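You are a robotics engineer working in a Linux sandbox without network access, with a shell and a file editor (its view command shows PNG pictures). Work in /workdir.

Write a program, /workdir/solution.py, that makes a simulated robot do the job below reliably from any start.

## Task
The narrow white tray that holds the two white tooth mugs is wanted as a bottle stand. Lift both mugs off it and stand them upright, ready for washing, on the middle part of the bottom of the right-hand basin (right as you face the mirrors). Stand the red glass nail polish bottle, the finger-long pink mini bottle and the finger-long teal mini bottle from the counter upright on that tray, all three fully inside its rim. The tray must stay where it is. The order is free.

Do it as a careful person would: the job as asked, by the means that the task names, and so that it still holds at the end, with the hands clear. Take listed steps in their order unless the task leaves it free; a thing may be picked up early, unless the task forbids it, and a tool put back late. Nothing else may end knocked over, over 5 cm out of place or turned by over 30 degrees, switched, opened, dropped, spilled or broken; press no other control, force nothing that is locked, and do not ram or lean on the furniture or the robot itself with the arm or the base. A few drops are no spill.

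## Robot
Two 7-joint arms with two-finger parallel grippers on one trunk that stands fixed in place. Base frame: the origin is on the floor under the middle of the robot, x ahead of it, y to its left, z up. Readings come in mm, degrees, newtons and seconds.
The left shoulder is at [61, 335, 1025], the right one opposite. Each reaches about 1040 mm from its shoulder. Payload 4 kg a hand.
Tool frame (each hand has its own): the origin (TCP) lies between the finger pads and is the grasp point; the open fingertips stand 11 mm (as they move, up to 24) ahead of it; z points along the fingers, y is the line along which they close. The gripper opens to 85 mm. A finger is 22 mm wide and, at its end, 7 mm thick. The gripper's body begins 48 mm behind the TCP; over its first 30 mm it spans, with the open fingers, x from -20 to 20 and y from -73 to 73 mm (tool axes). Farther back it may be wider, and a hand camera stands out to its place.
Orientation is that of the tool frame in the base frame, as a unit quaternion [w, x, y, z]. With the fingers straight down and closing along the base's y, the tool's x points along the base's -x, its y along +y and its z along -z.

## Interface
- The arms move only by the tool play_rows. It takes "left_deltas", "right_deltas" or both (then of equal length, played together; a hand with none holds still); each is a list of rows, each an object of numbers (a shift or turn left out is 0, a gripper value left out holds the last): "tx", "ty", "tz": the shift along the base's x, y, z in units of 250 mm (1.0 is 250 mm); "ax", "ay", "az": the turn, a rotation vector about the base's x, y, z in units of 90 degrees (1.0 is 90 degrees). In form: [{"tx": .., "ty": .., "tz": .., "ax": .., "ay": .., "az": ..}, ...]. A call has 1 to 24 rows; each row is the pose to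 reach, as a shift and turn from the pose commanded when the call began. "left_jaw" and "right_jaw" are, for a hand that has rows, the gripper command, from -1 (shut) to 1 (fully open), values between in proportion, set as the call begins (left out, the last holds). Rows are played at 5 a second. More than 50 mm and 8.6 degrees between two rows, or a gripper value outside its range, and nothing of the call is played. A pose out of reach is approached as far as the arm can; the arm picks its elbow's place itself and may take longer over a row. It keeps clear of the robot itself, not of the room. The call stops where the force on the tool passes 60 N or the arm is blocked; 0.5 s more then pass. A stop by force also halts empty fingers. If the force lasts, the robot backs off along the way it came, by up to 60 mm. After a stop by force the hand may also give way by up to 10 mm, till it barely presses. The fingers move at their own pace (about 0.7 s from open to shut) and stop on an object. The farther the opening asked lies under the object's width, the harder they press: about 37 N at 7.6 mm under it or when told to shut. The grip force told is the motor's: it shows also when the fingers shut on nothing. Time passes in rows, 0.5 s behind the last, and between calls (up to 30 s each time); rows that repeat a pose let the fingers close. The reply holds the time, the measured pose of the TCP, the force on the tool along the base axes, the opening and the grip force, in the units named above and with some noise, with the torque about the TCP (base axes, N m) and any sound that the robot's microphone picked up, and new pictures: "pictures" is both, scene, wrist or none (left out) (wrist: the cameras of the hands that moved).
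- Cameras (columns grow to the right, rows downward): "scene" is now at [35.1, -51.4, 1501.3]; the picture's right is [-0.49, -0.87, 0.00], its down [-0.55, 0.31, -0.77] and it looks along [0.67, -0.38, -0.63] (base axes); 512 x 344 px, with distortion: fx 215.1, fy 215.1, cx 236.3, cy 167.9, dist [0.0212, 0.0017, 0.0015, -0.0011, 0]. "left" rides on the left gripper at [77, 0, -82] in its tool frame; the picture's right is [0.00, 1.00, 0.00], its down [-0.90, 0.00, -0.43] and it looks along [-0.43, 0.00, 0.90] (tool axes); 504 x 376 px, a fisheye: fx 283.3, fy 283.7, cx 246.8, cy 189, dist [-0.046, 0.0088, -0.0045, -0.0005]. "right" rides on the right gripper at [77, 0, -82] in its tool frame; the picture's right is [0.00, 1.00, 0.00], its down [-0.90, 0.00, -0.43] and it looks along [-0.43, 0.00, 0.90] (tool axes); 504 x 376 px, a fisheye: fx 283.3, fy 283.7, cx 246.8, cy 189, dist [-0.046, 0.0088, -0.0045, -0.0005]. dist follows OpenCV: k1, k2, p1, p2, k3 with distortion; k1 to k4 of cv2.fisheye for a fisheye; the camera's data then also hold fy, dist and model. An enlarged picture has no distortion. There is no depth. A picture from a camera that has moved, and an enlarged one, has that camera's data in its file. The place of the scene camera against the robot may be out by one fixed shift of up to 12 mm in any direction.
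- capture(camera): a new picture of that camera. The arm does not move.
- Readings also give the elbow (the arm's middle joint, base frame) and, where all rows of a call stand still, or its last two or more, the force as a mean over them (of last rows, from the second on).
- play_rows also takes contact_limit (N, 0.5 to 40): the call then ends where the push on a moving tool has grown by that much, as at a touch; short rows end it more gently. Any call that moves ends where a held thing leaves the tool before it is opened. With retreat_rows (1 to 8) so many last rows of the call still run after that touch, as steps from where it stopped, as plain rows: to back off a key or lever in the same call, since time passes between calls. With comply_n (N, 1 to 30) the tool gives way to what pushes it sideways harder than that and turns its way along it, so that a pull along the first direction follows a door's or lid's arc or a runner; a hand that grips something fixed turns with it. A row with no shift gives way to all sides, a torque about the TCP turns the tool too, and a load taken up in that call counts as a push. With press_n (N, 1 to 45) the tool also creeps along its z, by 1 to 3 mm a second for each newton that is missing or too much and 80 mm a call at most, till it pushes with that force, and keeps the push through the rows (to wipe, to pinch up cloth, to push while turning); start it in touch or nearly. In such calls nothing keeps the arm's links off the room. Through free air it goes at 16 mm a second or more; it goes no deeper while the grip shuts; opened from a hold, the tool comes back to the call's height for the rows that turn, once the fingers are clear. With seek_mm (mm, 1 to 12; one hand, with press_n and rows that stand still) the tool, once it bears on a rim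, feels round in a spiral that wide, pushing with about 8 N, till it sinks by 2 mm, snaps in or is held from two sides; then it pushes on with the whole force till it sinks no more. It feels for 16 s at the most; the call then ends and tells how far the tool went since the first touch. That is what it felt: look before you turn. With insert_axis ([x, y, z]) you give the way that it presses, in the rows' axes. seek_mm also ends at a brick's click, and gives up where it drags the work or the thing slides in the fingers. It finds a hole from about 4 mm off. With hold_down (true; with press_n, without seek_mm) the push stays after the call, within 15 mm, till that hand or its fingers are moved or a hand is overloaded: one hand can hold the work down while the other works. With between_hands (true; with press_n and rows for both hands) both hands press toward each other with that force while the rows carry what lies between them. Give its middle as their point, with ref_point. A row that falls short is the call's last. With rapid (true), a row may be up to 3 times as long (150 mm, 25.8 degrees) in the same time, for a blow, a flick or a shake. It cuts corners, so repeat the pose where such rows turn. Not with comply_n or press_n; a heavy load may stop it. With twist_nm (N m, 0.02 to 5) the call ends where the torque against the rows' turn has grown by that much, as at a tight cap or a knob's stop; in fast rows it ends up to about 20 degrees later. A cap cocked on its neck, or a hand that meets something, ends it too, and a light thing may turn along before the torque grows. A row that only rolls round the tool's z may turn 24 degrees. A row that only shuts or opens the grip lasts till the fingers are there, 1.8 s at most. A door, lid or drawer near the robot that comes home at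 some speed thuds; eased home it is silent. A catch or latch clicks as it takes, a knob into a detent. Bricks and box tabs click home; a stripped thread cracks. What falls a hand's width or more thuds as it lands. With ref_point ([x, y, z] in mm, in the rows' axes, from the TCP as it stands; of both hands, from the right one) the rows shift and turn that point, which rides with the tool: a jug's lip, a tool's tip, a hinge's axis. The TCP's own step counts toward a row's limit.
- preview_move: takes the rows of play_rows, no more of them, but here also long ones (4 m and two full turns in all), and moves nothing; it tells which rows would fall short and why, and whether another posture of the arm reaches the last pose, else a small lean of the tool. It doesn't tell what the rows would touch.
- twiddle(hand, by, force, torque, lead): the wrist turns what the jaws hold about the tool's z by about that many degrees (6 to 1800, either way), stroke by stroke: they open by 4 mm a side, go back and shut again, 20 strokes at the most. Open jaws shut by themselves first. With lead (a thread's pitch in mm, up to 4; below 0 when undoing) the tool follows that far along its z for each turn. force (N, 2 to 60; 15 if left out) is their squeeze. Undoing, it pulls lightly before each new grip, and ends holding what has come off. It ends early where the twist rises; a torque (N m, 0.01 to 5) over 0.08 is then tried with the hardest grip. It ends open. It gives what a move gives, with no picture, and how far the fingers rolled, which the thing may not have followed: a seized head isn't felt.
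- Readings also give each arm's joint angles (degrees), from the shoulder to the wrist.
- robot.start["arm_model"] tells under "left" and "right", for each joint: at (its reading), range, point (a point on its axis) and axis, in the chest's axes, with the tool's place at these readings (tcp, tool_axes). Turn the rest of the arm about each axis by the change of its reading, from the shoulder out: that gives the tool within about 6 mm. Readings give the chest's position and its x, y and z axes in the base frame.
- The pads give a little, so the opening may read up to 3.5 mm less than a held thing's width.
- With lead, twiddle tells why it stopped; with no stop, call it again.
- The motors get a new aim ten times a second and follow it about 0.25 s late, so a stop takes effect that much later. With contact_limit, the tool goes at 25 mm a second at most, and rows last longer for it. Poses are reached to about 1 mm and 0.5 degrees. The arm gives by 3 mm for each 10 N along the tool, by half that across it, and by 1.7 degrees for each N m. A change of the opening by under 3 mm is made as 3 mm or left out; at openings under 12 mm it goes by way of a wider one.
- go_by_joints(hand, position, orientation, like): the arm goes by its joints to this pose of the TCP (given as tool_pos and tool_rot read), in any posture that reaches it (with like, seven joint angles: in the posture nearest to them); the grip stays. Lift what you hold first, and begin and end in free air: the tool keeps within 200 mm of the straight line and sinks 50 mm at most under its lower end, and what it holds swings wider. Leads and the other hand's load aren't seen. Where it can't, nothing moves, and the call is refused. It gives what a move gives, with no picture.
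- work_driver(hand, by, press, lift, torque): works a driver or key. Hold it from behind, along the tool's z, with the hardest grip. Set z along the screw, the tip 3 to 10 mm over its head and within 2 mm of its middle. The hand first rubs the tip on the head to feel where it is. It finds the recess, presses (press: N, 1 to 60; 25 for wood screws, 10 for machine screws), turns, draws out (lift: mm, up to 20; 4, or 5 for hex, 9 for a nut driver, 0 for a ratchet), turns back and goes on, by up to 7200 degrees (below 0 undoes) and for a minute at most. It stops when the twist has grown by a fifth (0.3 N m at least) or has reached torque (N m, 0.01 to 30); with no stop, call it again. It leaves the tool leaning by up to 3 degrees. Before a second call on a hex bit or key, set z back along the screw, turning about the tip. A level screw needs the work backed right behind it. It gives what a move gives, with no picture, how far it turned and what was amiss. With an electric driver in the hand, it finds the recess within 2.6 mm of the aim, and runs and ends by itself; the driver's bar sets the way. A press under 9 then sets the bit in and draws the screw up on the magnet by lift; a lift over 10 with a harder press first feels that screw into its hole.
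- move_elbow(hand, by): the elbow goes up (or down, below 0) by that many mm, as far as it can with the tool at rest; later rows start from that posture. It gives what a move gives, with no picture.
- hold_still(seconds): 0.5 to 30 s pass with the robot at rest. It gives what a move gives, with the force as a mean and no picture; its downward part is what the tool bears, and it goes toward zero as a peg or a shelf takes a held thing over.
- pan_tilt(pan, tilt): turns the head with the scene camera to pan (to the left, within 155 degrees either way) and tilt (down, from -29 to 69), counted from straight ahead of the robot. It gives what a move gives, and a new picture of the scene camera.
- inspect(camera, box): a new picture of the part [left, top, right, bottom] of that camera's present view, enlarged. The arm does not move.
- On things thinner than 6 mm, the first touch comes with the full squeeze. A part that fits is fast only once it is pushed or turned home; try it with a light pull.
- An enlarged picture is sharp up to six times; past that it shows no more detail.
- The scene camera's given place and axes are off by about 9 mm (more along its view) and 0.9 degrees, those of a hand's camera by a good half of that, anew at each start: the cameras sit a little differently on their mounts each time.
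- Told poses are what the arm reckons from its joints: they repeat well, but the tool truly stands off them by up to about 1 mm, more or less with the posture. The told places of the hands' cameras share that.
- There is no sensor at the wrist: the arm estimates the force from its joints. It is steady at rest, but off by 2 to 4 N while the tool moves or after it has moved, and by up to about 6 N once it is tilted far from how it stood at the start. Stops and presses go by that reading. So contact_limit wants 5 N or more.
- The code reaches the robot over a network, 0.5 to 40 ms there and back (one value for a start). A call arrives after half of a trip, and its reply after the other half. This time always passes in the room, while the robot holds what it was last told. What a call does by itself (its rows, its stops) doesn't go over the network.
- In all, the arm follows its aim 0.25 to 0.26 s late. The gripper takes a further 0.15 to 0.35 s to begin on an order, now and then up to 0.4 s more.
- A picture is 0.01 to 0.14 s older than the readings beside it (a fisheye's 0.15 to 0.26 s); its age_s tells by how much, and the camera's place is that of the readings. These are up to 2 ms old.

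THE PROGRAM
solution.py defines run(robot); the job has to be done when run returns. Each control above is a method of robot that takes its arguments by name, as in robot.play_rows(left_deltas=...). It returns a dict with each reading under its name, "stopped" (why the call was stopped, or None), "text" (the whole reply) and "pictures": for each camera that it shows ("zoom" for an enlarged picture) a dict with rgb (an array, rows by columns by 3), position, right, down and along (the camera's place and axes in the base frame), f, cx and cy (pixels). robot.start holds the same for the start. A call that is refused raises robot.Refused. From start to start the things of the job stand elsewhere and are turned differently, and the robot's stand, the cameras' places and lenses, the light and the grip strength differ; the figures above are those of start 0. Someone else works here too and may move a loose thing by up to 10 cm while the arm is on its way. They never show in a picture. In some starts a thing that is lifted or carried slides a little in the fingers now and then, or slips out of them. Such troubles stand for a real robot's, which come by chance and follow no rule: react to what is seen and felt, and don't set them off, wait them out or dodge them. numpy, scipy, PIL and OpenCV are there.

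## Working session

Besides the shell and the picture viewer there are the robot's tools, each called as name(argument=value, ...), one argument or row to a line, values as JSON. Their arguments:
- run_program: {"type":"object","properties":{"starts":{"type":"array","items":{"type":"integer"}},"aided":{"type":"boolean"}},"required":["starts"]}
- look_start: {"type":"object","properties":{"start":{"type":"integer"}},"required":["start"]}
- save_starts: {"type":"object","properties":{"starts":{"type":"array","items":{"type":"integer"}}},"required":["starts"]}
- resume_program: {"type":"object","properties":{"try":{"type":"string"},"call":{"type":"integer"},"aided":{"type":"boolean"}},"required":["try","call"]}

Start 0 reads:
clock: 0.0
left_tool_pos: [377.9, 475.2, 1177.2]
left_tool_rot: [0.0, 0.001, 1.0, 0.0]
left_ft_force: [0.0, 0.0, 0.0]
left_torque: [0.0, 0.0, 0.0]
left_gripper_width: 85.2
left_gripper_force: 0.1
left_joint angles: [11.2, 5.3, 41.2, 78.1, -3.5, 98.0, -150.6]
left_elbow: [103.3, 328.2, 1443.1]
right_tool_pos: [399.5, -369.3, 1148.8]
right_tool_rot: [0.001, 0.001, 1.0, 0.001]
right_ft_force: [0.0, 0.0, 0.0]
right_torque: [0.0, 0.0, 0.0]
right_gripper_width: 85.2
right_gripper_force: 0.0
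right_joint angles: [109.6, -32.7, 72.4, 85.3, 32.0, 103.3, 147.9]
right_elbow: [144.0, -536.1, 1382.2]
chest position: [0.0, 0.2, 1024.9]
chest axes: [[1.0, 0.0, 0.0], [0.0, 1.0, 0.0], [0.0, 0.0, 1.0]]
head pan, tilt: [-29.4, 39.4]
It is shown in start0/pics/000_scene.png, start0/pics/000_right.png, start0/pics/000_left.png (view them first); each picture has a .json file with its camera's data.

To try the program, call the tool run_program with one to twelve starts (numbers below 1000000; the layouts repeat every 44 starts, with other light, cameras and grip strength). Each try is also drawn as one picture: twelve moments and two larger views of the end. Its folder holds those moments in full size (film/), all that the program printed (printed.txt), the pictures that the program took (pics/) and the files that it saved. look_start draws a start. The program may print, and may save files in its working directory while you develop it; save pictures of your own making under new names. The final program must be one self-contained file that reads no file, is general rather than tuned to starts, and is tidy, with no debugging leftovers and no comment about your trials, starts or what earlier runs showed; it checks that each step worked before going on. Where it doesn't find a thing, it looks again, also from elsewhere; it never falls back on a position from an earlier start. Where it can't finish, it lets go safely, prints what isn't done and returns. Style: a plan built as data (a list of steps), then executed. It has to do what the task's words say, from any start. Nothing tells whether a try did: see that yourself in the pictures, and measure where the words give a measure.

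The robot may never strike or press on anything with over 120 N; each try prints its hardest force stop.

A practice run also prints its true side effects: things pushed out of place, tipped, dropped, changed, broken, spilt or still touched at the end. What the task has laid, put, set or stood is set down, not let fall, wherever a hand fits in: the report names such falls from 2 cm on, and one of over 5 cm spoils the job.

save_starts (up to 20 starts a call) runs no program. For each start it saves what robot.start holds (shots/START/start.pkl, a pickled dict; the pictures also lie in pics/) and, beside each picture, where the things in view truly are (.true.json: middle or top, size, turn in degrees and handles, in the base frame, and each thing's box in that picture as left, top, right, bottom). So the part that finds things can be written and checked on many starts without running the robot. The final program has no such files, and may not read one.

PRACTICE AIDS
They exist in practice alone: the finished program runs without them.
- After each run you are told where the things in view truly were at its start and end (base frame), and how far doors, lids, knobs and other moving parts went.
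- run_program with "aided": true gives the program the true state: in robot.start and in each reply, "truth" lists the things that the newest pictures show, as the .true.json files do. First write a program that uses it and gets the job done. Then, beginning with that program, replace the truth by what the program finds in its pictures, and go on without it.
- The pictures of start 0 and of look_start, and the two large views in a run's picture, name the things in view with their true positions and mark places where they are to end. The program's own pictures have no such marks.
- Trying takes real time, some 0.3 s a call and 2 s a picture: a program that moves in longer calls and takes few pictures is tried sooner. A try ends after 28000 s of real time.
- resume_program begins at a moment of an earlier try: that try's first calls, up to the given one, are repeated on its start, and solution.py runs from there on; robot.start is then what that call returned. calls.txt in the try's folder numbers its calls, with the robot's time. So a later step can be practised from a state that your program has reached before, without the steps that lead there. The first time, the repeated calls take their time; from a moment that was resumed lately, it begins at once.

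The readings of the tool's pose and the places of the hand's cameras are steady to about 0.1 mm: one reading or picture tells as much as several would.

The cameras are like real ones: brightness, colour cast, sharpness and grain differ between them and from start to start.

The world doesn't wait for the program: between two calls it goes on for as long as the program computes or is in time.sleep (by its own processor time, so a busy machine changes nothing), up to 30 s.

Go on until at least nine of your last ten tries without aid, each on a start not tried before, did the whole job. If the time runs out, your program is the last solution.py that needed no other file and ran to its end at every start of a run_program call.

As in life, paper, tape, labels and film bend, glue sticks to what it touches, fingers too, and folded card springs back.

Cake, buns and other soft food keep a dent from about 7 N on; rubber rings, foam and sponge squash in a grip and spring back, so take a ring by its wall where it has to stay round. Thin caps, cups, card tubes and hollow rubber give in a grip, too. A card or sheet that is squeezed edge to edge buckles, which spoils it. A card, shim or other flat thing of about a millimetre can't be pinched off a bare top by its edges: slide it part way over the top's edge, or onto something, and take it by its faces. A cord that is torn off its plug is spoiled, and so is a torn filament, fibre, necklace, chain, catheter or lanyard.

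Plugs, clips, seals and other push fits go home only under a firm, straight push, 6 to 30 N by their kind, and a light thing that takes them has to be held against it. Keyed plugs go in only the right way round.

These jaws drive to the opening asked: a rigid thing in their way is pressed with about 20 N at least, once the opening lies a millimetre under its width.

```bash
cd /workdir; ls -laR . | head -50; cat start0/pics/*.json; nproc; free -g; python3 -c "import cv2, scipy, numpy; print(cv2.__version__, scipy.__version__, numpy.__version__)"; pip list 2>/dev/null
```

```text
.:
total 16
drwxr-xr-x  4 agent agent 4096 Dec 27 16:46 .
drwxr-xr-x 22 root  root  4096 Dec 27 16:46 ..
drwxr-xr-x  2 agent agent 4096 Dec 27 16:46 pics
drwxr-xr-x  3 agent agent 4096 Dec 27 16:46 start0

./pics:
total 8
drwxr-xr-x 2 agent agent 4096 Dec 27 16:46 .
drwxr-xr-x 4 agent agent 4096 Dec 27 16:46 ..

./start0:
total 12
drwxr-xr-x 3 agent agent 4096 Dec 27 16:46 .
drwxr-xr-x 4 agent agent 4096 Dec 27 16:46 ..
drwxr-xr-x 2 agent agent 4096 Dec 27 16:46 pics

./start0/pics:
total 832
drwxr-xr-x 2 agent agent   4096 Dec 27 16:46 .
drwxr-xr-x 3 agent agent   4096 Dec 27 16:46 ..
-rw-r--r-- 1 agent agent    270 Jan  1  1970 000_left.json
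-rw-r--r-- 1 agent agent 225478 Jan  1  1970 000_left.png
-rw-r--r-- 1 agent agent    269 Jan  1  1970 000_right.json
-rw-r--r-- 1 agent agent 309680 Jan  1  1970 000_right.png
-rw-r--r-- 1 agent agent    272 Jan  1  1970 000_scene.json
-rw-r--r-- 1 agent agent 289979 Jan  1  1970 000_scene.png
{"position": [301.5, 475.8, 1258.3], "right": [0.0007, 1.0, 0.0005], "down": [0.9036, -0.0008, 0.4284], "along": [0.4284, 0.0001, -0.9036], "f": 283.3, "cx": 246.8, "cy": 189.0, "fy": 283.7, "dist": [-0.046, 0.0088, -0.0045, -0.0005], "model": "fisheye", "age_s": 0.177}{"position": [322.9, -368.8, 1230.4], "right": [0.0016, 1.0, 0.0025], "down": [0.903, -0.0025, 0.4297], "along": [0.4297, 0.0016, -0.903], "f": 283.3, "cx": 246.8, "cy": 189.0, "fy": 283.7, "dist": [-0.046, 0.0088, -0.0045, -0.0005], "model": "fisheye", "age_s": 0.202}{"position": [35.1, -51.4, 1501.3], "right": [-0.4915, -0.8709, 0.0], "down": [-0.5523, 0.3117, -0.7732], "along": [0.6733, -0.38, -0.6342], "f": 215.1, "cx": 236.3, "cy": 167.9, "fy": 215.1, "dist": [0.0212, 0.0017, 0.0015, -0.0011, 0], "model": "radial", "age_s": 0.025}2
               total        used        free      shared  buff/cache   available
Mem:               3           0           3           0           0           3
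Swap:              0           0           0
4.12.0 1.16.1 2.3.5
```

View /workdir/start0/pics/000_scene.png

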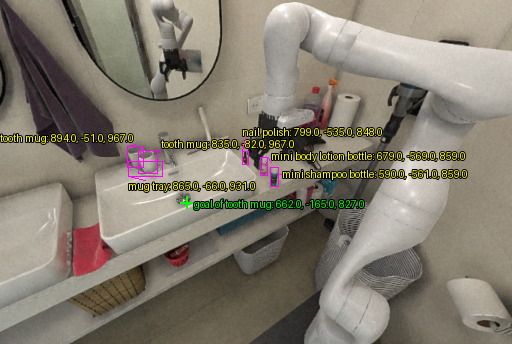

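View /workdir/start0/pics/000_right.png

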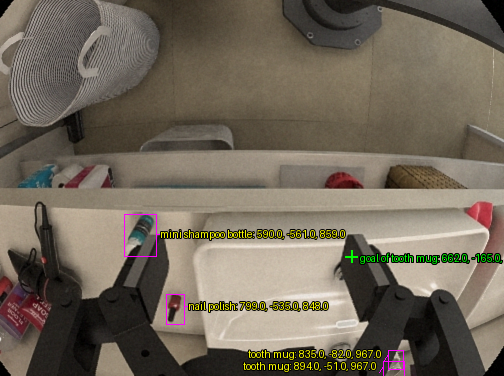

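View /workdir/start0/pics/000_left.png

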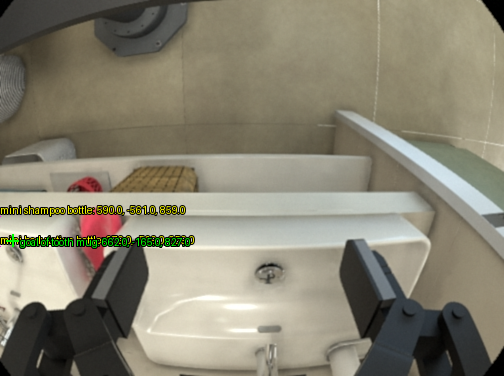

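save_starts(
  starts=[0,1,2,3,4,5,6,7,8,9,10,11,12,13,14,15,16,17,18,19],
)

```text
shots/0: start.pkl, pics/000_scene.true.json, pics/000_right.true.json, pics/000_left.true.json
shots/1: start.pkl, pics/000_scene.true.json, pics/000_right.true.json, pics/000_left.true.json
shots/2: start.pkl, pics/000_scene.true.json, pics/000_right.true.json, pics/000_left.true.json
shots/3: start.pkl, pics/000_scene.true.json, pics/000_right.true.json, pics/000_left.true.json
shots/4: start.pkl, pics/000_scene.true.json, pics/000_right.true.json, pics/000_left.true.json
shots/5: start.pkl, pics/000_scene.true.json, pics/000_right.true.json, pics/000_left.true.json
shots/6: start.pkl, pics/000_scene.true.json, pics/000_right.true.json, pics/000_left.true.json
shots/7: start.pkl, pics/000_scene.true.json, pics/000_right.true.json, pics/000_left.true.json
shots/8: start.pkl, pics/000_scene.true.json, pics/000_right.true.json, pics/000_left.true.json
shots/9: start.pkl, pics/000_scene.true.json, pics/000_right.true.json, pics/000_left.true.json
shots/10: start.pkl, pics/000_scene.true.json, pics/000_right.true.json, pics/000_left.true.json
shots/11: start.pkl, pics/000_scene.true.json, pics/000_right.true.json, pics/000_left.true.json
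shots/12: start.pkl, pics/000_scene.true.json, pics/000_right.true.json, pics/000_left.true.json
shots/13: start.pkl, pics/000_scene.true.json, pics/000_right.true.json, pics/000_left.true.json
shots/14: start.pkl, pics/000_scene.true.json, pics/000_right.true.json, pics/000_left.true.json
shots/15: start.pkl, pics/000_scene.true.json, pics/000_right.true.json, pics/000_left.true.json
shots/16: start.pkl, pics/000_scene.true.json, pics/000_right.true.json, pics/000_left.true.json
shots/17: start.pkl, pics/000_scene.true.json, pics/000_right.true.json, pics/000_left.true.json
shots/18: start.pkl, pics/000_scene.true.json, pics/000_right.true.json, pics/000_left.true.json
shots/19: start.pkl, pics/000_scene.true.json, pics/000_right.true.json, pics/000_left.true.json
```

look_start(
  start=1,
)

```text
clock: 0.0
left_tool_pos: [377.2, 477.6, 1177.0]
left_tool_rot: [0.0, 0.0, 1.0, -0.001]
left_ft_force: [0.0, 0.0, 0.0]
left_torque: [0.0, 0.0, 0.0]
left_gripper_width: 85.1
left_gripper_force: 0.0
left_joint angles: [15.4, 5.5, 46.8, 78.2, -4.2, 98.0, -149.3]
left_elbow: [106.1, 324.9, 1443.0]
right_tool_pos: [349.8, -298.4, 1206.5]
right_tool_rot: [0.0, 0.0, 1.0, 0.0]
right_ft_force: [0.0, 0.0, 0.0]
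right_torque: [0.0, 0.0, 0.0]
right_gripper_width: 85.1
right_gripper_force: 0.0
right_joint angles: [108.4, -24.3, 64.2, 80.5, 23.1, 109.1, 141.7]
right_elbow: [120.9, -486.9, 1410.8]
chest position: [-0.0, -0.1, 1024.8]
chest axes: [[1.0, -0.0004, 0.0], [0.0004, 1.0, 0.0], [0.0, 0.0, 1.0]]
head pan, tilt: [-11.5, 38.3]
pictures: runs/002_start1/pics/000_scene.png, runs/002_start1/pics/000_right.png, runs/002_start1/pics/000_left.png
```

save_starts(
  starts=[20,21,22,23,24,25,26,27,28,29,30,31,32,33,34,35,36,37,38,39],
)

```text
shots/20: start.pkl, pics/000_scene.true.json, pics/000_right.true.json, pics/000_left.true.json
shots/21: start.pkl, pics/000_scene.true.json, pics/000_right.true.json, pics/000_left.true.json
shots/22: start.pkl, pics/000_scene.true.json, pics/000_right.true.json, pics/000_left.true.json
shots/23: start.pkl, pics/000_scene.true.json, pics/000_right.true.json, pics/000_left.true.json
shots/24: start.pkl, pics/000_scene.true.json, pics/000_right.true.json, pics/000_left.true.json
shots/25: start.pkl, pics/000_scene.true.json, pics/000_right.true.json, pics/000_left.true.json
shots/26: start.pkl, pics/000_scene.true.json, pics/000_right.true.json, pics/000_left.true.json
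shots/27: start.pkl, pics/000_scene.true.json, pics/000_right.true.json, pics/000_left.true.json
shots/28: start.pkl, pics/000_scene.true.json, pics/000_right.true.json, pics/000_left.true.json
shots/29: start.pkl, pics/000_scene.true.json, pics/000_right.true.json, pics/000_left.true.json
shots/30: start.pkl, pics/000_scene.true.json, pics/000_right.true.json, pics/000_left.true.json
shots/31: start.pkl, pics/000_scene.true.json, pics/000_right.true.json, pics/000_left.true.json
shots/32: start.pkl, pics/000_scene.true.json, pics/000_right.true.json, pics/000_left.true.json
shots/33: start.pkl, pics/000_scene.true.json, pics/000_right.true.json, pics/000_left.true.json
shots/34: start.pkl, pics/000_scene.true.json, pics/000_right.true.json, pics/000_left.true.json
shots/35: start.pkl, pics/000_scene.true.json, pics/000_right.true.json, pics/000_left.true.json
shots/36: start.pkl, pics/000_scene.true.json, pics/000_right.true.json, pics/000_left.true.json
shots/37: start.pkl, pics/000_scene.true.json, pics/000_right.true.json, pics/000_left.true.json
shots/38: start.pkl, pics/000_scene.true.json, pics/000_right.true.json, pics/000_left.true.json
shots/39: start.pkl, pics/000_scene.true.json, pics/000_right.true.json, pics/000_left.true.json
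```

save_starts(
  starts=[40,41,42,43,44,45,88,89],
)

```text
shots/40: start.pkl, pics/000_scene.true.json, pics/000_right.true.json, pics/000_left.true.json
shots/41: start.pkl, pics/000_scene.true.json, pics/000_right.true.json, pics/000_left.true.json
shots/42: start.pkl, pics/000_scene.true.json, pics/000_right.true.json, pics/000_left.true.json
shots/43: start.pkl, pics/000_scene.true.json, pics/000_right.true.json, pics/000_left.true.json
shots/44: start.pkl, pics/000_scene.true.json, pics/000_right.true.json, pics/000_left.true.json
shots/45: start.pkl, pics/000_scene.true.json, pics/000_right.true.json, pics/000_left.true.json
shots/88: start.pkl, pics/000_scene.true.json, pics/000_right.true.json, pics/000_left.true.json
shots/89: start.pkl, pics/000_scene.true.json, pics/000_right.true.json, pics/000_left.true.json
```

```bash
cd /workdir; ls -R shots/0; cat shots/0/pics/000_scene.true.json; echo; cat shots/1/pics/000_scene.true.json; python3 -c "
import pickle
s=pickle.load(open('shots/0/start.pkl','rb'))
for k,v in s.items():
    if k=='pictures':
        for c,p in v.items(): print(c,{a:(b.shape if a=='rgb' else b) for a,b in p.items()})
    else: print(k,repr(v))
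"
```

```text
shots/0:
pics
start.pkl

shots/0/pics:
000_left.json
000_left.png
000_left.true.json
000_right.json
000_right.png
000_right.true.json
000_scene.json
000_scene.png
000_scene.true.json
{"time_s": 0.0, "things": [{"name": "tooth mug", "centre": [835.0, -82.0, 967.0], "size": [60.0, 57.0, 75.0], "yaw": 118.0, "tilt": 0, "foot_top_z": [929.0, 1004.0], "box": [138, 150, 157, 173]}, {"name": "far basin", "top": [662.0, -165.0, 827.0], "size": [150.0, 300.0], "yaw": -180.0}, {"name": "tooth mug", "centre": [894.0, -51.0, 967.0], "size": [60.0, 57.0, 75.0], "yaw": 118.0, "tilt": 0, "foot_top_z": [929.0, 1004.0], "box": [127, 146, 143, 167]}, {"name": "nail polish", "centre": [799.0, -535.0, 848.0], "size": [28.0, 28.0, 70.0], "yaw": 161.0, "tilt": 0, "foot_top_z": [813.0, 883.0], "box": [242, 151, 248, 164]}, {"name": "mug tray", "centre": [865.0, -66.0, 931.0], "size": [78.0, 150.0, 12.0], "yaw": 118.0, "tilt": 0, "foot_top_z": [925.0, 937.0], "box": [128, 161, 162, 176]}, {"name": "mini body lotion bottle", "centre": [679.0, -569.0, 859.0], "size": [30.0, 30.0, 92.0], "yaw": 87.0, "tilt": 0, "foot_top_z": [813.0, 905.0], "box": [260, 157, 267, 175]}, {"name": "mini shampoo bottle", "centre": [590.0, -561.0, 859.0], "size": [30.0, 30.0, 92.0], "yaw": -130.0, "tilt": 0, "foot_top_z": [813.0, 905.0], "box": [270, 167, 278, 186]}]}
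{"time_s": 0.0, "things": [{"name": "tooth mug", "centre": [843.0, -16.0, 967.0], "size": [60.0, 57.0, 75.0], "yaw": -98.0, "tilt": 0, "foot_top_z": [929.0, 1004.0], "box": [178, 142, 196, 165]}, {"name": "far basin", "top": [612.0, -115.0, 827.0], "size": [150.0, 300.0], "yaw": 180.0}, {"name": "tooth mug", "centre": [776.0, -7.0, 967.0], "size": [60.0, 57.0, 75.0], "yaw": -98.0, "tilt": 0, "foot_top_z": [929.0, 1004.0], "box": [177, 153, 195, 178]}, {"name": "nail polish", "centre": [725.0, -597.0, 848.0], "size": [28.0, 28.0, 70.0], "yaw": -67.0, "tilt": 0, "foot_top_z": [813.0, 883.0], "box": [330, 170, 339, 185]}, {"name": "mug tray", "centre": [808.0, -11.0, 931.0], "size": [78.0, 150.0, 12.0], "yaw": -98.0, "tilt": 0, "foot_top_z": [925.0, 937.0], "box": [176, 156, 200, 182]}, {"name": "mini body lotion bottle", "centre": [604.0, -642.0, 859.0], "size": [30.0, 30.0, 92.0], "yaw": -154.0, "tilt": 0, "foot_top_z": [813.0, 905.0], "box": [357, 183, 371, 205]}, {"name": "mini shampoo bottle", "centre": [631.0, -513.0, 859.0], "size": [30.0, 30.0, 92.0], "yaw": -2.0, "tilt": 0, "foot_top_z": [813.0, 905.0], "box": [322, 182, 335, 205]}, {"name": "near basin pop-up plug", "centre": [650.0, 575.0, 843.0], "handles": [[650.0, 575.0, 849.0]], "moves": "slides", "axis": [0.0, 0.0, -1.0], "now": -9.0, "shut_open": [-9.0, 3.0], "box": [-14, 240, 14, 259]}]}stopped None
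text 'clock: 0.0\nleft_tool_pos: [377.9, 475.2, 1177.2]\nleft_tool_rot: [0.0, 0.001, 1.0, 0.0]\nleft_ft_force: [0.0, 0.0, 0.0]\nleft_torque: [0.0, 0.0, 0.0]\nleft_gripper_width: 85.2\nleft_gripper_force: 0.1\nleft_joint angles: [11.2, 5.3, 41.2, 78.1, -3.5, 98.0, -150.6]\nleft_elbow: [103.3, 328.2, 1443.1]\nright_tool_pos: [399.5, -369.3, 1148.8]\nright_tool_rot: [0.001, 0.001, 1.0, 0.001]\nright_ft_force: [0.0, 0.0, 0.0]\nright_torque: [0.0, 0.0, 0.0]\nright_gripper_width: 85.2\nright_gripper_force: 0.0\nright_joint angles: [109.6, -32.7, 72.4, 85.3, 32.0, 103.3, 147.9]\nright_elbow: [144.0, -536.1, 1382.2]\nchest position: [0.0, 0.2, 1024.9]\nchest axes: [[1.0, 0.0, 0.0], [0.0, 1.0, 0.0], [0.0, 0.0, 1.0]]\nhead pan, tilt: [-29.4, 39.4]'
clock 0.0
left_tool_pos [377.9, 475.2, 1177.2]
left_tool_rot [0.0, 0.001, 1.0, 0.0]
left_ft_force [0.0, 0.0, 0.0]
left_torque [0.0, 0.0, 0.0]
left_gripper_width 85.2
left_gripper_force 0.1
left_joint angles [11.2, 5.3, 41.2, 78.1, -3.5, 98.0, -150.6]
left_elbow [103.3, 328.2, 1443.1]
right_tool_pos [399.5, -369.3, 1148.8]
right_tool_rot [0.001, 0.001, 1.0, 0.001]
right_ft_force [0.0, 0.0, 0.0]
right_torque [0.0, 0.0, 0.0]
right_gripper_width 85.2
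right_gripper_force 0.0
right_joint angles [109.6, -32.7, 72.4, 85.3, 32.0, 103.3, 147.9]
right_elbow [144.0, -536.1, 1382.2]
chest position [0.0, 0.2, 1024.9]
chest axes [[1.0, 0.0, 0.0], [0.0, 1.0, 0.0], [0.0, 0.0, 1.0]]
head pan, tilt [-29.4, 39.4]
scene {'position': array([  35.1,  -51.4, 1501.3]), 'right': array([-0.4915, -0.8709,  0.    ]), 'down': array([-0.5523,  0.3117, -0.7732]), 'along': array([ 0.6733, -0.38  , -0.6342]), 'f': 215.1, 'cx': 236.3, 'cy': 167.9, 'fy': 215.1, 'dist': array([ 0.0212,  0.0017,  0.0015, -0.0011,  0.    ]), 'model': 'radial', 'age_s': 0.025, 'rgb': (344, 512, 3)}
right {'position': array([ 322.9, -368.8, 1230.4]), 'right': array([0.0016, 1.    , 0.0025]), 'down': array([ 0.903 , -0.0025,  0.4297]), 'along': array([ 0.4297,  0.0016, -0.903 ]), 'f': 283.3, 'cx': 246.8, 'cy': 189.0, 'fy': 283.7, 'dist': array([-0.046 ,  0.0088, -0.0045, -0.0005]), 'model': 'fisheye', 'age_s': 0.202, 'rgb': (376, 504, 3)}
left {'position': array([ 301.5,  475.8, 1258.3]), 'right': array([7.e-04, 1.e+00, 5.e-04]), 'down': array([ 9.036e-01, -8.000e-04,  4.284e-01]), 'along': array([ 4.284e-01,  1.000e-04, -9.036e-01]), 'f': 283.3, 'cx': 246.8, 'cy': 189.0, 'fy': 283.7, 'dist': array([-0.046 ,  0.0088, -0.0045, -0.0005]), 'model': 'fisheye', 'age_s': 0.177, 'rgb': (376, 504, 3)}
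arm_model {'left': {'at': [11.23, 5.28, 41.2, 78.06, -3.52, 97.99, -150.58], 'range': [[-175.0, 175.0], [-126.0, 126.0], [-175.0, 175.0], [2.0, 145.0], [-175.0, 175.0], [-117.0, 117.0], [-175.0, 175.0]], 'point': [[60.0, 330.0, -128.4], [61.0, 335.3, 0.0], [81.3, 337.8, 209.5], [103.4, 328.5, 418.6], [286.5, 424.2, 447.0], [378.0, 475.5, 461.7], [378.0, 475.2, 294.2]], 'axis': [[0.0, 0.0, -1.0], [0.1947, 0.9809, 0.0], [0.0902, -0.0179, 0.9958], [-0.4969, 0.8657, 0.0606], [0.8631, 0.4857, 0.1383], [-0.4904, 0.8715, -0.0003], [-0.0005, -0.0006, -1.0]], 'slides': [False, False, False, False, False, False, False], 'tcp': [377.9, 475.1, 152.2], 'tool_axes': [[-1.0, 0.001, 0.0005], [0.001, 1.0, -0.0006], [-0.0005, -0.0006, -1.0]]}, 'right': {'at': [109.55, -32.73, 72.35, 85.31, 31.96, 103.34, 147.87], 'range': [[-175.0, 175.0], [-126.0, 126.0], [-175.0, 175.0], [2.0, 145.0], [-175.0, 175.0], [-117.0, 117.0], [-175.0, 175.0]], 'point': [[60.0, -330.0, -128.4], [65.1, -328.2, 0.0], [109.1, -433.3, 177.0], [143.7, -536.3, 357.2], [312.1, -424.7, 408.9], [399.3, -369.9, 433.5], [399.4, -369.5, 266.0]], 'axis': [[0.0, 0.0, 1.0], [-0.9423, -0.3346, 0.0], [-0.181, 0.5096, -0.8412], [-0.5539, 0.654, 0.5153], [-0.8248, -0.5156, -0.2322], [-0.5302, 0.8479, 0.0005], [-0.0009, -0.0012, 1.0]], 'slides': [False, False, False, False, False, False, False], 'tcp': [399.5, -369.4, 124.0], 'tool_axes': [[-1.0, 0.0019, -0.0009], [0.0019, 1.0, 0.0012], [0.0009, 0.0012, -1.0]]}}
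```

```bash
cd /workdir; cat > tab.py <<'E'
import json,pickle,os
import numpy as np
for n in sorted(map(int,os.listdir('shots'))):
    s=pickle.load(open(f'shots/{n}/start.pkl','rb'))
    T={}
    for c in ['scene','right','left']:
        for t in json.load(open(f'shots/{n}/pics/000_{c}.true.json'))['things']:
            p=t.get('centre',t.get('top'))
            T[(t['name'],tuple(p))]=t
    out=[]
    for nm in ['far basin','mug tray','tooth mug','nail polish','mini body lotion bottle','mini shampoo bottle']:
        for k,t in T.items():
            if k[0]==nm: out.append(f"{nm.split()[-1][:3] if 'mini' not in nm else nm.split()[-2][:3]} {int(k[1][0])},{int(k[1][1])},{int(k[1][2])}@{int(t['yaw'])}")
    print(n,' | '.join(out), [k[0] for k in T if k[0] not in ['far basin','mug tray','tooth mug','nail polish','mini body lotion bottle','mini shampoo bottle','near basin pop-up plug']], s['head pan, tilt'], np.round(s['right_tool_pos']), np.round(s['left_tool_pos']))
E
python3 tab.py; cat shots/*/pics/*.true.json | grep -o '"name": "[^"]*"[^}]*"size": [^]]*]' | sed 's/"centre[^]]*]//; s/"top[^]]*]//' | sort | uniq -c
```

```text
0 bas 662,-165,827@-180 | tra 865,-66,931@118 | mug 835,-82,967@118 | mug 894,-51,967@118 | pol 799,-535,848@161 | lot 679,-569,859@87 | sha 590,-561,859@-130 [] [-29.4, 39.4] [ 400. -369. 1149.] [ 378.  475. 1177.]
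1 bas 612,-115,827@180 | tra 808,-11,931@-98 | mug 843,-16,967@-98 | mug 776,-7,967@-98 | pol 725,-597,848@-67 | lot 604,-642,859@-154 | sha 631,-513,859@-2 [] [-11.5, 38.3] [ 350. -298. 1206.] [ 377.  478. 1177.]
2 bas 662,-165,827@180 | tra 871,-33,931@-41 | tra 871,-33,929@-41 | mug 895,-7,967@-41 | mug 851,-57,967@-41 | pol 589,-491,848@87 | lot 600,-611,859@98 | sha 782,-577,859@131 [] [-16.7, 42.9] [ 317. -333. 1208.] [ 375.  481. 1136.]
3 bas 612,-215,827@180 | tra 818,-91,931@-78 | mug 854,-84,967@-78 | mug 788,-98,967@-78 | pol 556,-587,848@-72 | lot 563,-664,859@32 | sha 708,-669,859@-94 ['near tap lever'] [-28.0, 44.7] [ 325. -325. 1203.] [ 390.  448. 1177.]
4 bas 662,-165,827@180 | tra 875,66,931@-8 | tra 875,66,929@-8 | mug 880,100,967@-8 | mug 870,34,967@-8 | pol 740,-579,848@29 | lot 721,-643,859@45 | sha 666,-495,859@30 ['near tap lever', 'hand soap pump', 'hand soap dispenser'] [-10.5, 40.9] [ 348. -299. 1193.] [ 476.  559. 1107.]
5 bas 662,-15,827@180 | tra 872,127,931@-15 | tra 872,127,929@-15 | mug 881,160,967@-15 | mug 864,96,967@-15 | pol 626,-408,848@-149 | lot 593,-333,859@-127 | sha 808,-382,859@141 [] [-6.2, 30.3] [ 335. -172. 1207.] [ 352.  134. 1198.]
6 bas 612,-115,827@180 | tra 813,-23,931@108 | tra 813,-23,929@108 | mug 780,-34,967@108 | mug 843,-13,967@108 | pol 732,-577,848@84 | lot 635,-517,859@149 | sha 577,-511,859@3 ['cleaning rag', 'far basin pop-up plug', 'far tap lever', 'hand towel'] [-28.0, 49.2] [ 336. -314. 1176.] [ 453.   77. 1107.]
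7 bas 662,-165,827@-180 | tra 854,-33,931@10 | tra 854,-33,929@10 | mug 848,1,967@10 | mug 859,-65,967@10 | pol 607,-567,848@-121 | lot 756,-688,859@126 | sha 795,-558,859@42 [] [-23.7, 43.7] [ 288. -243. 1235.] [ 378.  476. 1142.]
8 bas 612,-165,827@180 | tra 823,1,931@156 | tra 823,1,929@156 | mug 809,-31,967@156 | mug 836,30,967@156 | pol 699,-696,848@-111 | lot 750,-563,859@-138 | sha 676,-584,859@9 ['squeegee'] [-21.0, 38.8] [ 431. -456. 1147.] [ 372.   56. 1200.]
9 bas 612,-165,827@-180 | tra 814,-19,931@75 | tra 814,-19,929@75 | mug 780,-10,967@75 | mug 845,-27,967@75 | pol 611,-648,848@49 | lot 659,-514,859@15 | sha 763,-513,859@15 [] [-18.8, 49.7] [ 307. -219. 1216.] [ 375.  480. 1192.]
10 bas 662,-15,827@180 | tra 861,173,931@156 | tra 861,173,929@156 | mug 847,141,967@156 | mug 874,202,967@156 | pol 723,-400,848@78 | lot 810,-544,859@145 | sha 688,-329,859@-99 ['far basin pop-up plug', 'cleaning rag', 'far tap lever'] [-15.2, 35.4] [ 336. -169. 1174.] [ 446.  113. 1107.]
11 bas 612,35,827@180 | tra 812,165,931@80 | mug 778,171,967@80 | mug 844,159,967@80 | pol 687,-280,848@6 | lot 675,-406,859@-126 | sha 613,-411,859@-122 ['far basin pop-up plug', 'cleaning rag', 'far tap lever'] [-8.8, 36.2] [ 338. -166. 1203.] [ 424.  179. 1137.]
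12 bas 612,-165,827@180 | tra 814,-67,931@57 | tra 814,-67,929@57 | mug 785,-48,967@57 | mug 841,-85,967@57 | pol 698,-598,848@20 | lot 752,-693,859@91 | sha 559,-533,859@114 ['near tap lever'] [-28.5, 52.2] [ 362. -285. 1192.] [ 383.  463. 1203.]
13 bas 351,-514,827@135 | tra 684,-512,931@135 | tra 684,-512,929@135 | mug 660,-537,967@135 | mug 707,-489,967@135 | pol 185,-879,848@18 | lot 91,-835,859@16 | sha 40,-865,859@20 ['far tap lever', 'far basin pop-up plug', 'hand towel', 'squeegee', 'cleaning rag', 'mirror door'] [-49.3, 45.3] [ 367. -452. 1180.] [ 458.  -37. 1158.]
14 bas 612,-165,827@-180 | tra 835,-38,931@-10 | tra 835,-38,929@-10 | mug 841,-4,967@-10 | mug 829,-69,967@-10 | pol 620,-484,848@175 | lot 761,-691,859@-48 | sha 618,-642,859@-149 ['cleaning rag', 'far basin pop-up plug', 'hand towel', 'far tap lever'] [-20.2, 49.3] [ 403. -364. 1158.] [ 455.   68. 1107.]
15 bas 612,-165,827@180 | tra 811,-57,931@-28 | tra 811,-57,929@-28 | mug 827,-26,967@-28 | mug 796,-86,967@-28 | pol 624,-641,848@-101 | lot 564,-565,859@-35 | sha 631,-581,859@3 ['near tap lever'] [-29.7, 50.8] [ 358. -289. 1209.] [ 383.  463. 1141.]
16 bas 612,35,827@180 | tra 818,224,931@163 | tra 818,224,929@163 | mug 808,190,967@163 | mug 828,254,967@163 | pol 657,-455,848@-28 | lot 711,-309,859@8 | sha 592,-277,859@17 ['far basin pop-up plug', 'far tap lever', 'cleaning rag'] [0.1, 35.8] [ 343. -155. 1172.] [ 437.  143. 1107.]
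17 bas 457,-479,827@135 | tra 733,-455,931@-47 | tra 733,-455,929@-47 | mug 759,-431,967@-47 | mug 710,-477,967@-47 | pol 303,-767,848@-99 | lot 149,-697,859@58 | sha 154,-888,859@-152 ['far tap lever', 'far basin pop-up plug', 'squeegee'] [-43.0, 41.9] [ 325. -502. 1180.] [ 374.  -45. 1107.]
18 bas 479,457,827@-135 | tra 504,712,931@89 | tra 504,712,929@89 | mug 469,713,967@89 | mug 536,712,967@89 | pol 897,197,848@134 | lot 824,83,859@-2 | sha 774,314,859@165 ['far tap lever', 'far basin pop-up plug', 'hand towel', 'cleaning rag', 'squeegee'] [37.9, 42.7] [ 373.   42. 1145.] [ 424.  522. 1106.]
19 bas 612,35,827@180 | tra 804,157,931@1 | tra 804,157,929@1 | mug 803,192,967@1 | mug 805,125,967@1 | pol 729,-457,848@82 | lot 610,-301,859@-30 | sha 668,-332,859@171 ['far basin pop-up plug', 'far tap lever', 'squeegee'] [-11.4, 34.7] [ 420. -187. 1148.] [ 331.  551. 1153.]
20 bas 612,35,827@-180 | tra 815,237,931@-117 | tra 815,237,929@-117 | mug 848,221,967@-117 | mug 788,251,967@-117 | pol 769,-393,848@-151 | lot 682,-343,859@-56 | sha 549,-324,859@-1 [] [-14.1, 47.5] [ 348. -143. 1199.] [ 344.  151. 1195.]
21 bas 612,-65,827@180 | tra 813,36,931@49 | tra 813,36,929@49 | mug 786,59,967@49 | mug 837,15,967@49 | pol 656,-486,848@-18 | lot 559,-499,859@76 | sha 749,-378,859@102 ['near tap lever', 'hand soap pump', 'cleaning rag', 'hand soap dispenser'] [-6.8, 37.2] [ 386. -250. 1186.] [ 469.  573. 1107.]
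22 bas 612,-165,827@180 | tra 811,52,931@-151 | tra 811,52,929@-151 | mug 828,21,967@-151 | mug 795,80,967@-151 | pol 690,-550,848@-81 | lot 534,-532,859@-132 | sha 652,-679,859@-108 ['near tap lever'] [-18.4, 50.7] [ 354. -293. 1222.] [ 373.  487. 1175.]
23 bas 612,-115,827@180 | tra 838,-2,931@171 | tra 838,-2,929@171 | mug 833,-37,967@171 | mug 843,29,967@171 | pol 680,-440,848@-161 | lot 545,-639,859@-83 | sha 649,-553,859@-21 ['far tap lever', 'cleaning rag', 'far basin pop-up plug', 'hand towel'] [-29.2, 41.2] [ 374. -268. 1158.] [ 457.   52. 1159.]
24 bas 662,-165,827@180 | tra 871,-9,931@38 | tra 871,-9,929@38 | mug 849,18,967@38 | mug 891,-35,967@38 | lot 707,-617,859@-70 | sha 615,-491,859@19 [] [-5.3, 36.0] [ 346. -146. 1209.] [ 346.  147. 1209.]
25 bas 612,-165,827@180 | tra 827,23,931@-15 | tra 827,23,929@-15 | mug 836,56,967@-15 | mug 819,-8,967@-15 | pol 576,-680,848@127 | lot 534,-560,859@23 | sha 639,-534,859@-106 ['near tap lever'] [-25.6, 42.4] [ 323. -327. 1209.] [ 377.  479. 1177.]
26 bas 612,-65,827@-180 | tra 844,125,931@180 | tra 844,125,929@180 | mug 844,90,967@-180 | mug 844,157,967@180 | pol 670,-408,848@17 | lot 759,-572,859@149 | sha 561,-466,859@96 ['cleaning rag', 'far basin pop-up plug', 'far tap lever', 'hand towel'] [-6.0, 35.6] [ 408. -210. 1106.] [ 448.  101. 1106.]
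27 bas 612,-215,827@180 | tra 815,-41,931@123 | mug 786,-60,967@123 | mug 842,-24,967@123 | pol 653,-695,848@106 | lot 622,-568,859@-126 | sha 549,-615,859@44 ['near tap lever'] [-26.8, 52.0] [ 353. -413. 1211.] [ 384.  460. 1191.]
28 bas 662,-215,827@180 | tra 894,-25,931@180 | tra 894,-25,929@180 | mug 894,-60,967@180 | mug 894,7,967@180 | pol 648,-752,848@-75 | lot 740,-660,859@68 | sha 631,-536,859@-79 [] [-14.8, 44.9] [ 426. -460. 1149.] [ 381.  469. 1176.]
29 bas 612,-215,827@180 | tra 815,-74,931@-28 | tra 815,-74,929@-28 | mug 831,-43,967@-28 | mug 800,-103,967@-28 | lot 567,-553,859@7 ['cleaning rag', 'far basin pop-up plug', 'far tap lever', 'hand towel'] [-26.7, 45.8] [ 373. -268. 1148.] [ 438.  139. 1107.]
30 bas 662,-165,827@180 | tra 865,52,931@-153 | tra 865,52,929@-153 | mug 881,21,967@-153 | mug 850,80,967@-153 | pol 605,-611,848@88 | lot 739,-687,859@64 | sha 707,-618,859@32 [] [-13.9, 33.2] [ 374. -268. 1178.] [ 372.  486. 1195.]
31 bas 612,-215,827@-180 | tra 832,-15,931@-177 | tra 832,-15,929@-177 | mug 834,-50,967@-177 | mug 830,17,967@-177 | pol 581,-573,848@147 | lot 570,-716,859@-97 | sha 759,-596,859@-178 ['far basin pop-up plug', 'squeegee', 'far tap lever', 'near tap lever'] [-21.4, 40.2] [ 457. -439. 1107.] [ 382.  467. 1197.]
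32 bas 549,387,827@-135 | tra 609,661,931@-138 | tra 609,661,929@-138 | mug 632,635,967@-138 | mug 587,685,967@-138 | pol 931,100,848@-63 | lot 733,94,859@-49 | sha 858,14,859@144 ['hand towel', 'cleaning rag', 'far tap lever', 'far basin pop-up plug'] [18.4, 43.2] [ 376.   14. 1107.] [ 298.  454. 1179.]
33 bas 479,387,827@-135 | tra 462,672,931@-142 | tra 462,672,929@-142 | mug 484,644,967@-142 | mug 443,697,967@-142 | pol 866,19,848@-15 | lot 728,194,859@165 | sha 856,87,859@-126 ['hand towel', 'far tap lever', 'far basin pop-up plug', 'cleaning rag'] [27.4, 37.2] [ 376.   17. 1106.] [ 299.  454. 1213.]
34 bas 612,-165,827@180 | tra 805,50,931@15 | tra 805,50,929@15 | mug 796,84,967@15 | mug 813,19,967@15 | pol 575,-698,848@151 | lot 587,-530,859@-119 | sha 647,-638,859@-174 ['far basin pop-up plug', 'far tap lever'] [-16.0, 44.5] [ 407. -360. 1137.] [ 376.  480. 1203.]
35 bas 662,-165,827@180 | tra 834,-56,931@3 | tra 834,-56,929@3 | mug 832,-21,967@3 | mug 836,-88,967@3 | pol 591,-597,848@-173 | lot 798,-663,859@-134 | sha 755,-532,859@-146 [] [-28.5, 41.9] [ 338. -312. 1203.] [ 380.  472. 1168.]
36 bas 612,35,827@180 | tra 820,184,931@-19 | tra 820,184,929@-19 | mug 831,217,967@-19 | mug 810,153,967@-19 | pol 552,-428,848@-148 | lot 713,-462,859@-153 | sha 694,-368,859@-145 ['far basin pop-up plug'] [-17.6, 48.2] [ 401. -226. 1106.] [ 333.  548. 1192.]
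37 bas 612,-265,827@180 | tra 844,-157,931@-178 | tra 844,-157,929@-178 | mug 845,-192,967@-178 | mug 843,-125,967@-178 | pol 564,-744,848@64 | lot 629,-583,859@98 | sha 628,-689,859@25 ['far basin pop-up plug', 'squeegee', 'far tap lever'] [-36.3, 52.5] [ 435. -483. 1137.] [ 395.  431. 1167.]
38 bas 612,-165,827@180 | tra 822,-50,931@-87 | mug 857,-48,967@-87 | mug 790,-52,967@-87 | pol 648,-701,848@-20 | lot 699,-664,859@-139 | sha 727,-585,859@42 ['near tap lever', 'far basin pop-up plug'] [-17.4, 51.4] [ 399. -369. 1151.] [ 384.  462. 1191.]
39 bas 612,-165,827@180 | tra 806,1,931@-1 | tra 806,1,929@-1 | mug 807,36,967@-1 | mug 805,-31,967@-1 | pol 704,-697,848@16 | lot 584,-495,859@91 | sha 700,-543,859@-168 ['near tap lever'] [-12.1, 49.7] [ 319. -330. 1212.] [ 374.  480. 1138.]
40 bas 712,-65,827@-180 | tra 922,146,931@-38 | tra 922,146,929@-38 | mug 946,173,967@-39 | mug 904,121,967@-38 | pol 770,-580,848@74 | lot 634,-383,859@-8 | sha 715,-553,859@122 [] [-4.0, 41.0] [ 383. -254. 1162.] [ 451.  599. 1107.]
41 bas 612,-165,827@180 | tra 810,38,931@22 | tra 810,38,929@22 | mug 797,70,967@22 | mug 822,8,967@22 | pol 675,-595,848@-134 | lot 629,-503,859@144 | sha 620,-659,859@-1 ['squeegee', 'far tap lever', 'far basin pop-up plug'] [-20.7, 43.4] [ 464. -439. 1137.] [ 372.  486. 1159.]
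42 bas 612,-165,827@180 | tra 817,5,931@-147 | tra 817,5,929@-147 | mug 836,-25,967@-147 | mug 799,31,967@-147 | pol 584,-503,848@-161 | lot 612,-692,859@85 | sha 559,-666,859@56 ['near tap lever', 'hand soap pump', 'hand soap dispenser', 'soap tray'] [-15.0, 36.0] [ 352. -296. 1230.] [ 495.  521. 1107.]
43 bas 612,-115,827@180 | tra 808,80,931@-82 | mug 843,84,967@-82 | mug 776,75,967@-82 | pol 535,-489,848@16 | lot 595,-445,859@-22 | sha 714,-623,859@-13 ['cleaning rag', 'far basin pop-up plug', 'far tap lever', 'hand towel'] [-11.7, 37.6] [ 372. -270. 1179.] [ 449.  100. 1107.]
44 bas 662,-165,827@180 | tra 865,-66,931@118 | mug 835,-83,967@118 | mug 894,-51,967@118 | pol 799,-535,848@161 | lot 679,-569,859@86 | sha 590,-561,859@-130 [] [-21.9, 42.5] [ 340. -310. 1217.] [ 378.  476. 1201.]
45 bas 612,-115,827@180 | tra 808,-11,931@-98 | mug 843,-16,967@-98 | mug 776,-7,967@-98 | pol 725,-597,848@-67 | lot 604,-642,859@-154 | sha 631,-513,859@-2 [] [-9.3, 40.8] [ 352. -297. 1204.] [ 376.  479. 1168.]
88 bas 662,-165,827@180 | tra 865,-66,931@118 | mug 835,-83,967@118 | mug 894,-51,967@118 | pol 799,-535,848@161 | lot 679,-569,859@86 | sha 590,-561,859@-130 ['far basin pop-up plug'] [-23.3, 49.8] [ 425. -340. 1137.] [ 379.  475. 1177.]
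89 bas 612,-115,827@180 | tra 808,-11,931@-98 | mug 843,-16,967@-98 | mug 776,-7,967@-98 | pol 725,-597,848@-67 | lot 604,-642,859@-154 | sha 631,-513,859@-2 [] [-26.4, 43.1] [ 361. -285. 1205.] [ 377.  478. 1177.]
    144 "name": "far basin", , "size": [150.0, 300.0]
      9 "name": "hand soap dispenser", , "size": [64.0, 64.0, 127.0]
    144 "name": "mini body lotion bottle", , "size": [30.0, 30.0, 92.0]
    141 "name": "mini shampoo bottle", , "size": [30.0, 30.0, 92.0]
    111 "name": "mug tray", , "size": [72.0, 144.0]
    144 "name": "mug tray", , "size": [78.0, 150.0, 12.0]
    138 "name": "nail polish", , "size": [28.0, 28.0, 70.0]
      3 "name": "soap tray", , "size": [82.0, 130.0, 12.0]
     24 "name": "squeegee", , "size": [88.0, 240.0, 183.0]
    288 "name": "tooth mug", , "size": [60.0, 57.0, 75.0]
```

```bash
cd /workdir; mkdir -p v; python3 -c "
import pickle,numpy as np
from PIL import Image
for g in range(4):
    ims=[pickle.load(open(f'shots/{n}/start.pkl','rb'))['pictures']['scene']['rgb'] for n in range(g*12,min(46,g*12+12))]
    while len(ims)<12: ims.append(ims[0]*0)
    Image.fromarray(np.vstack([np.hstack(ims[i*3:i*3+3]) for i in range(4)])).save(f'v/sheet{g}.png')
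"
```

```text
(no output)
```

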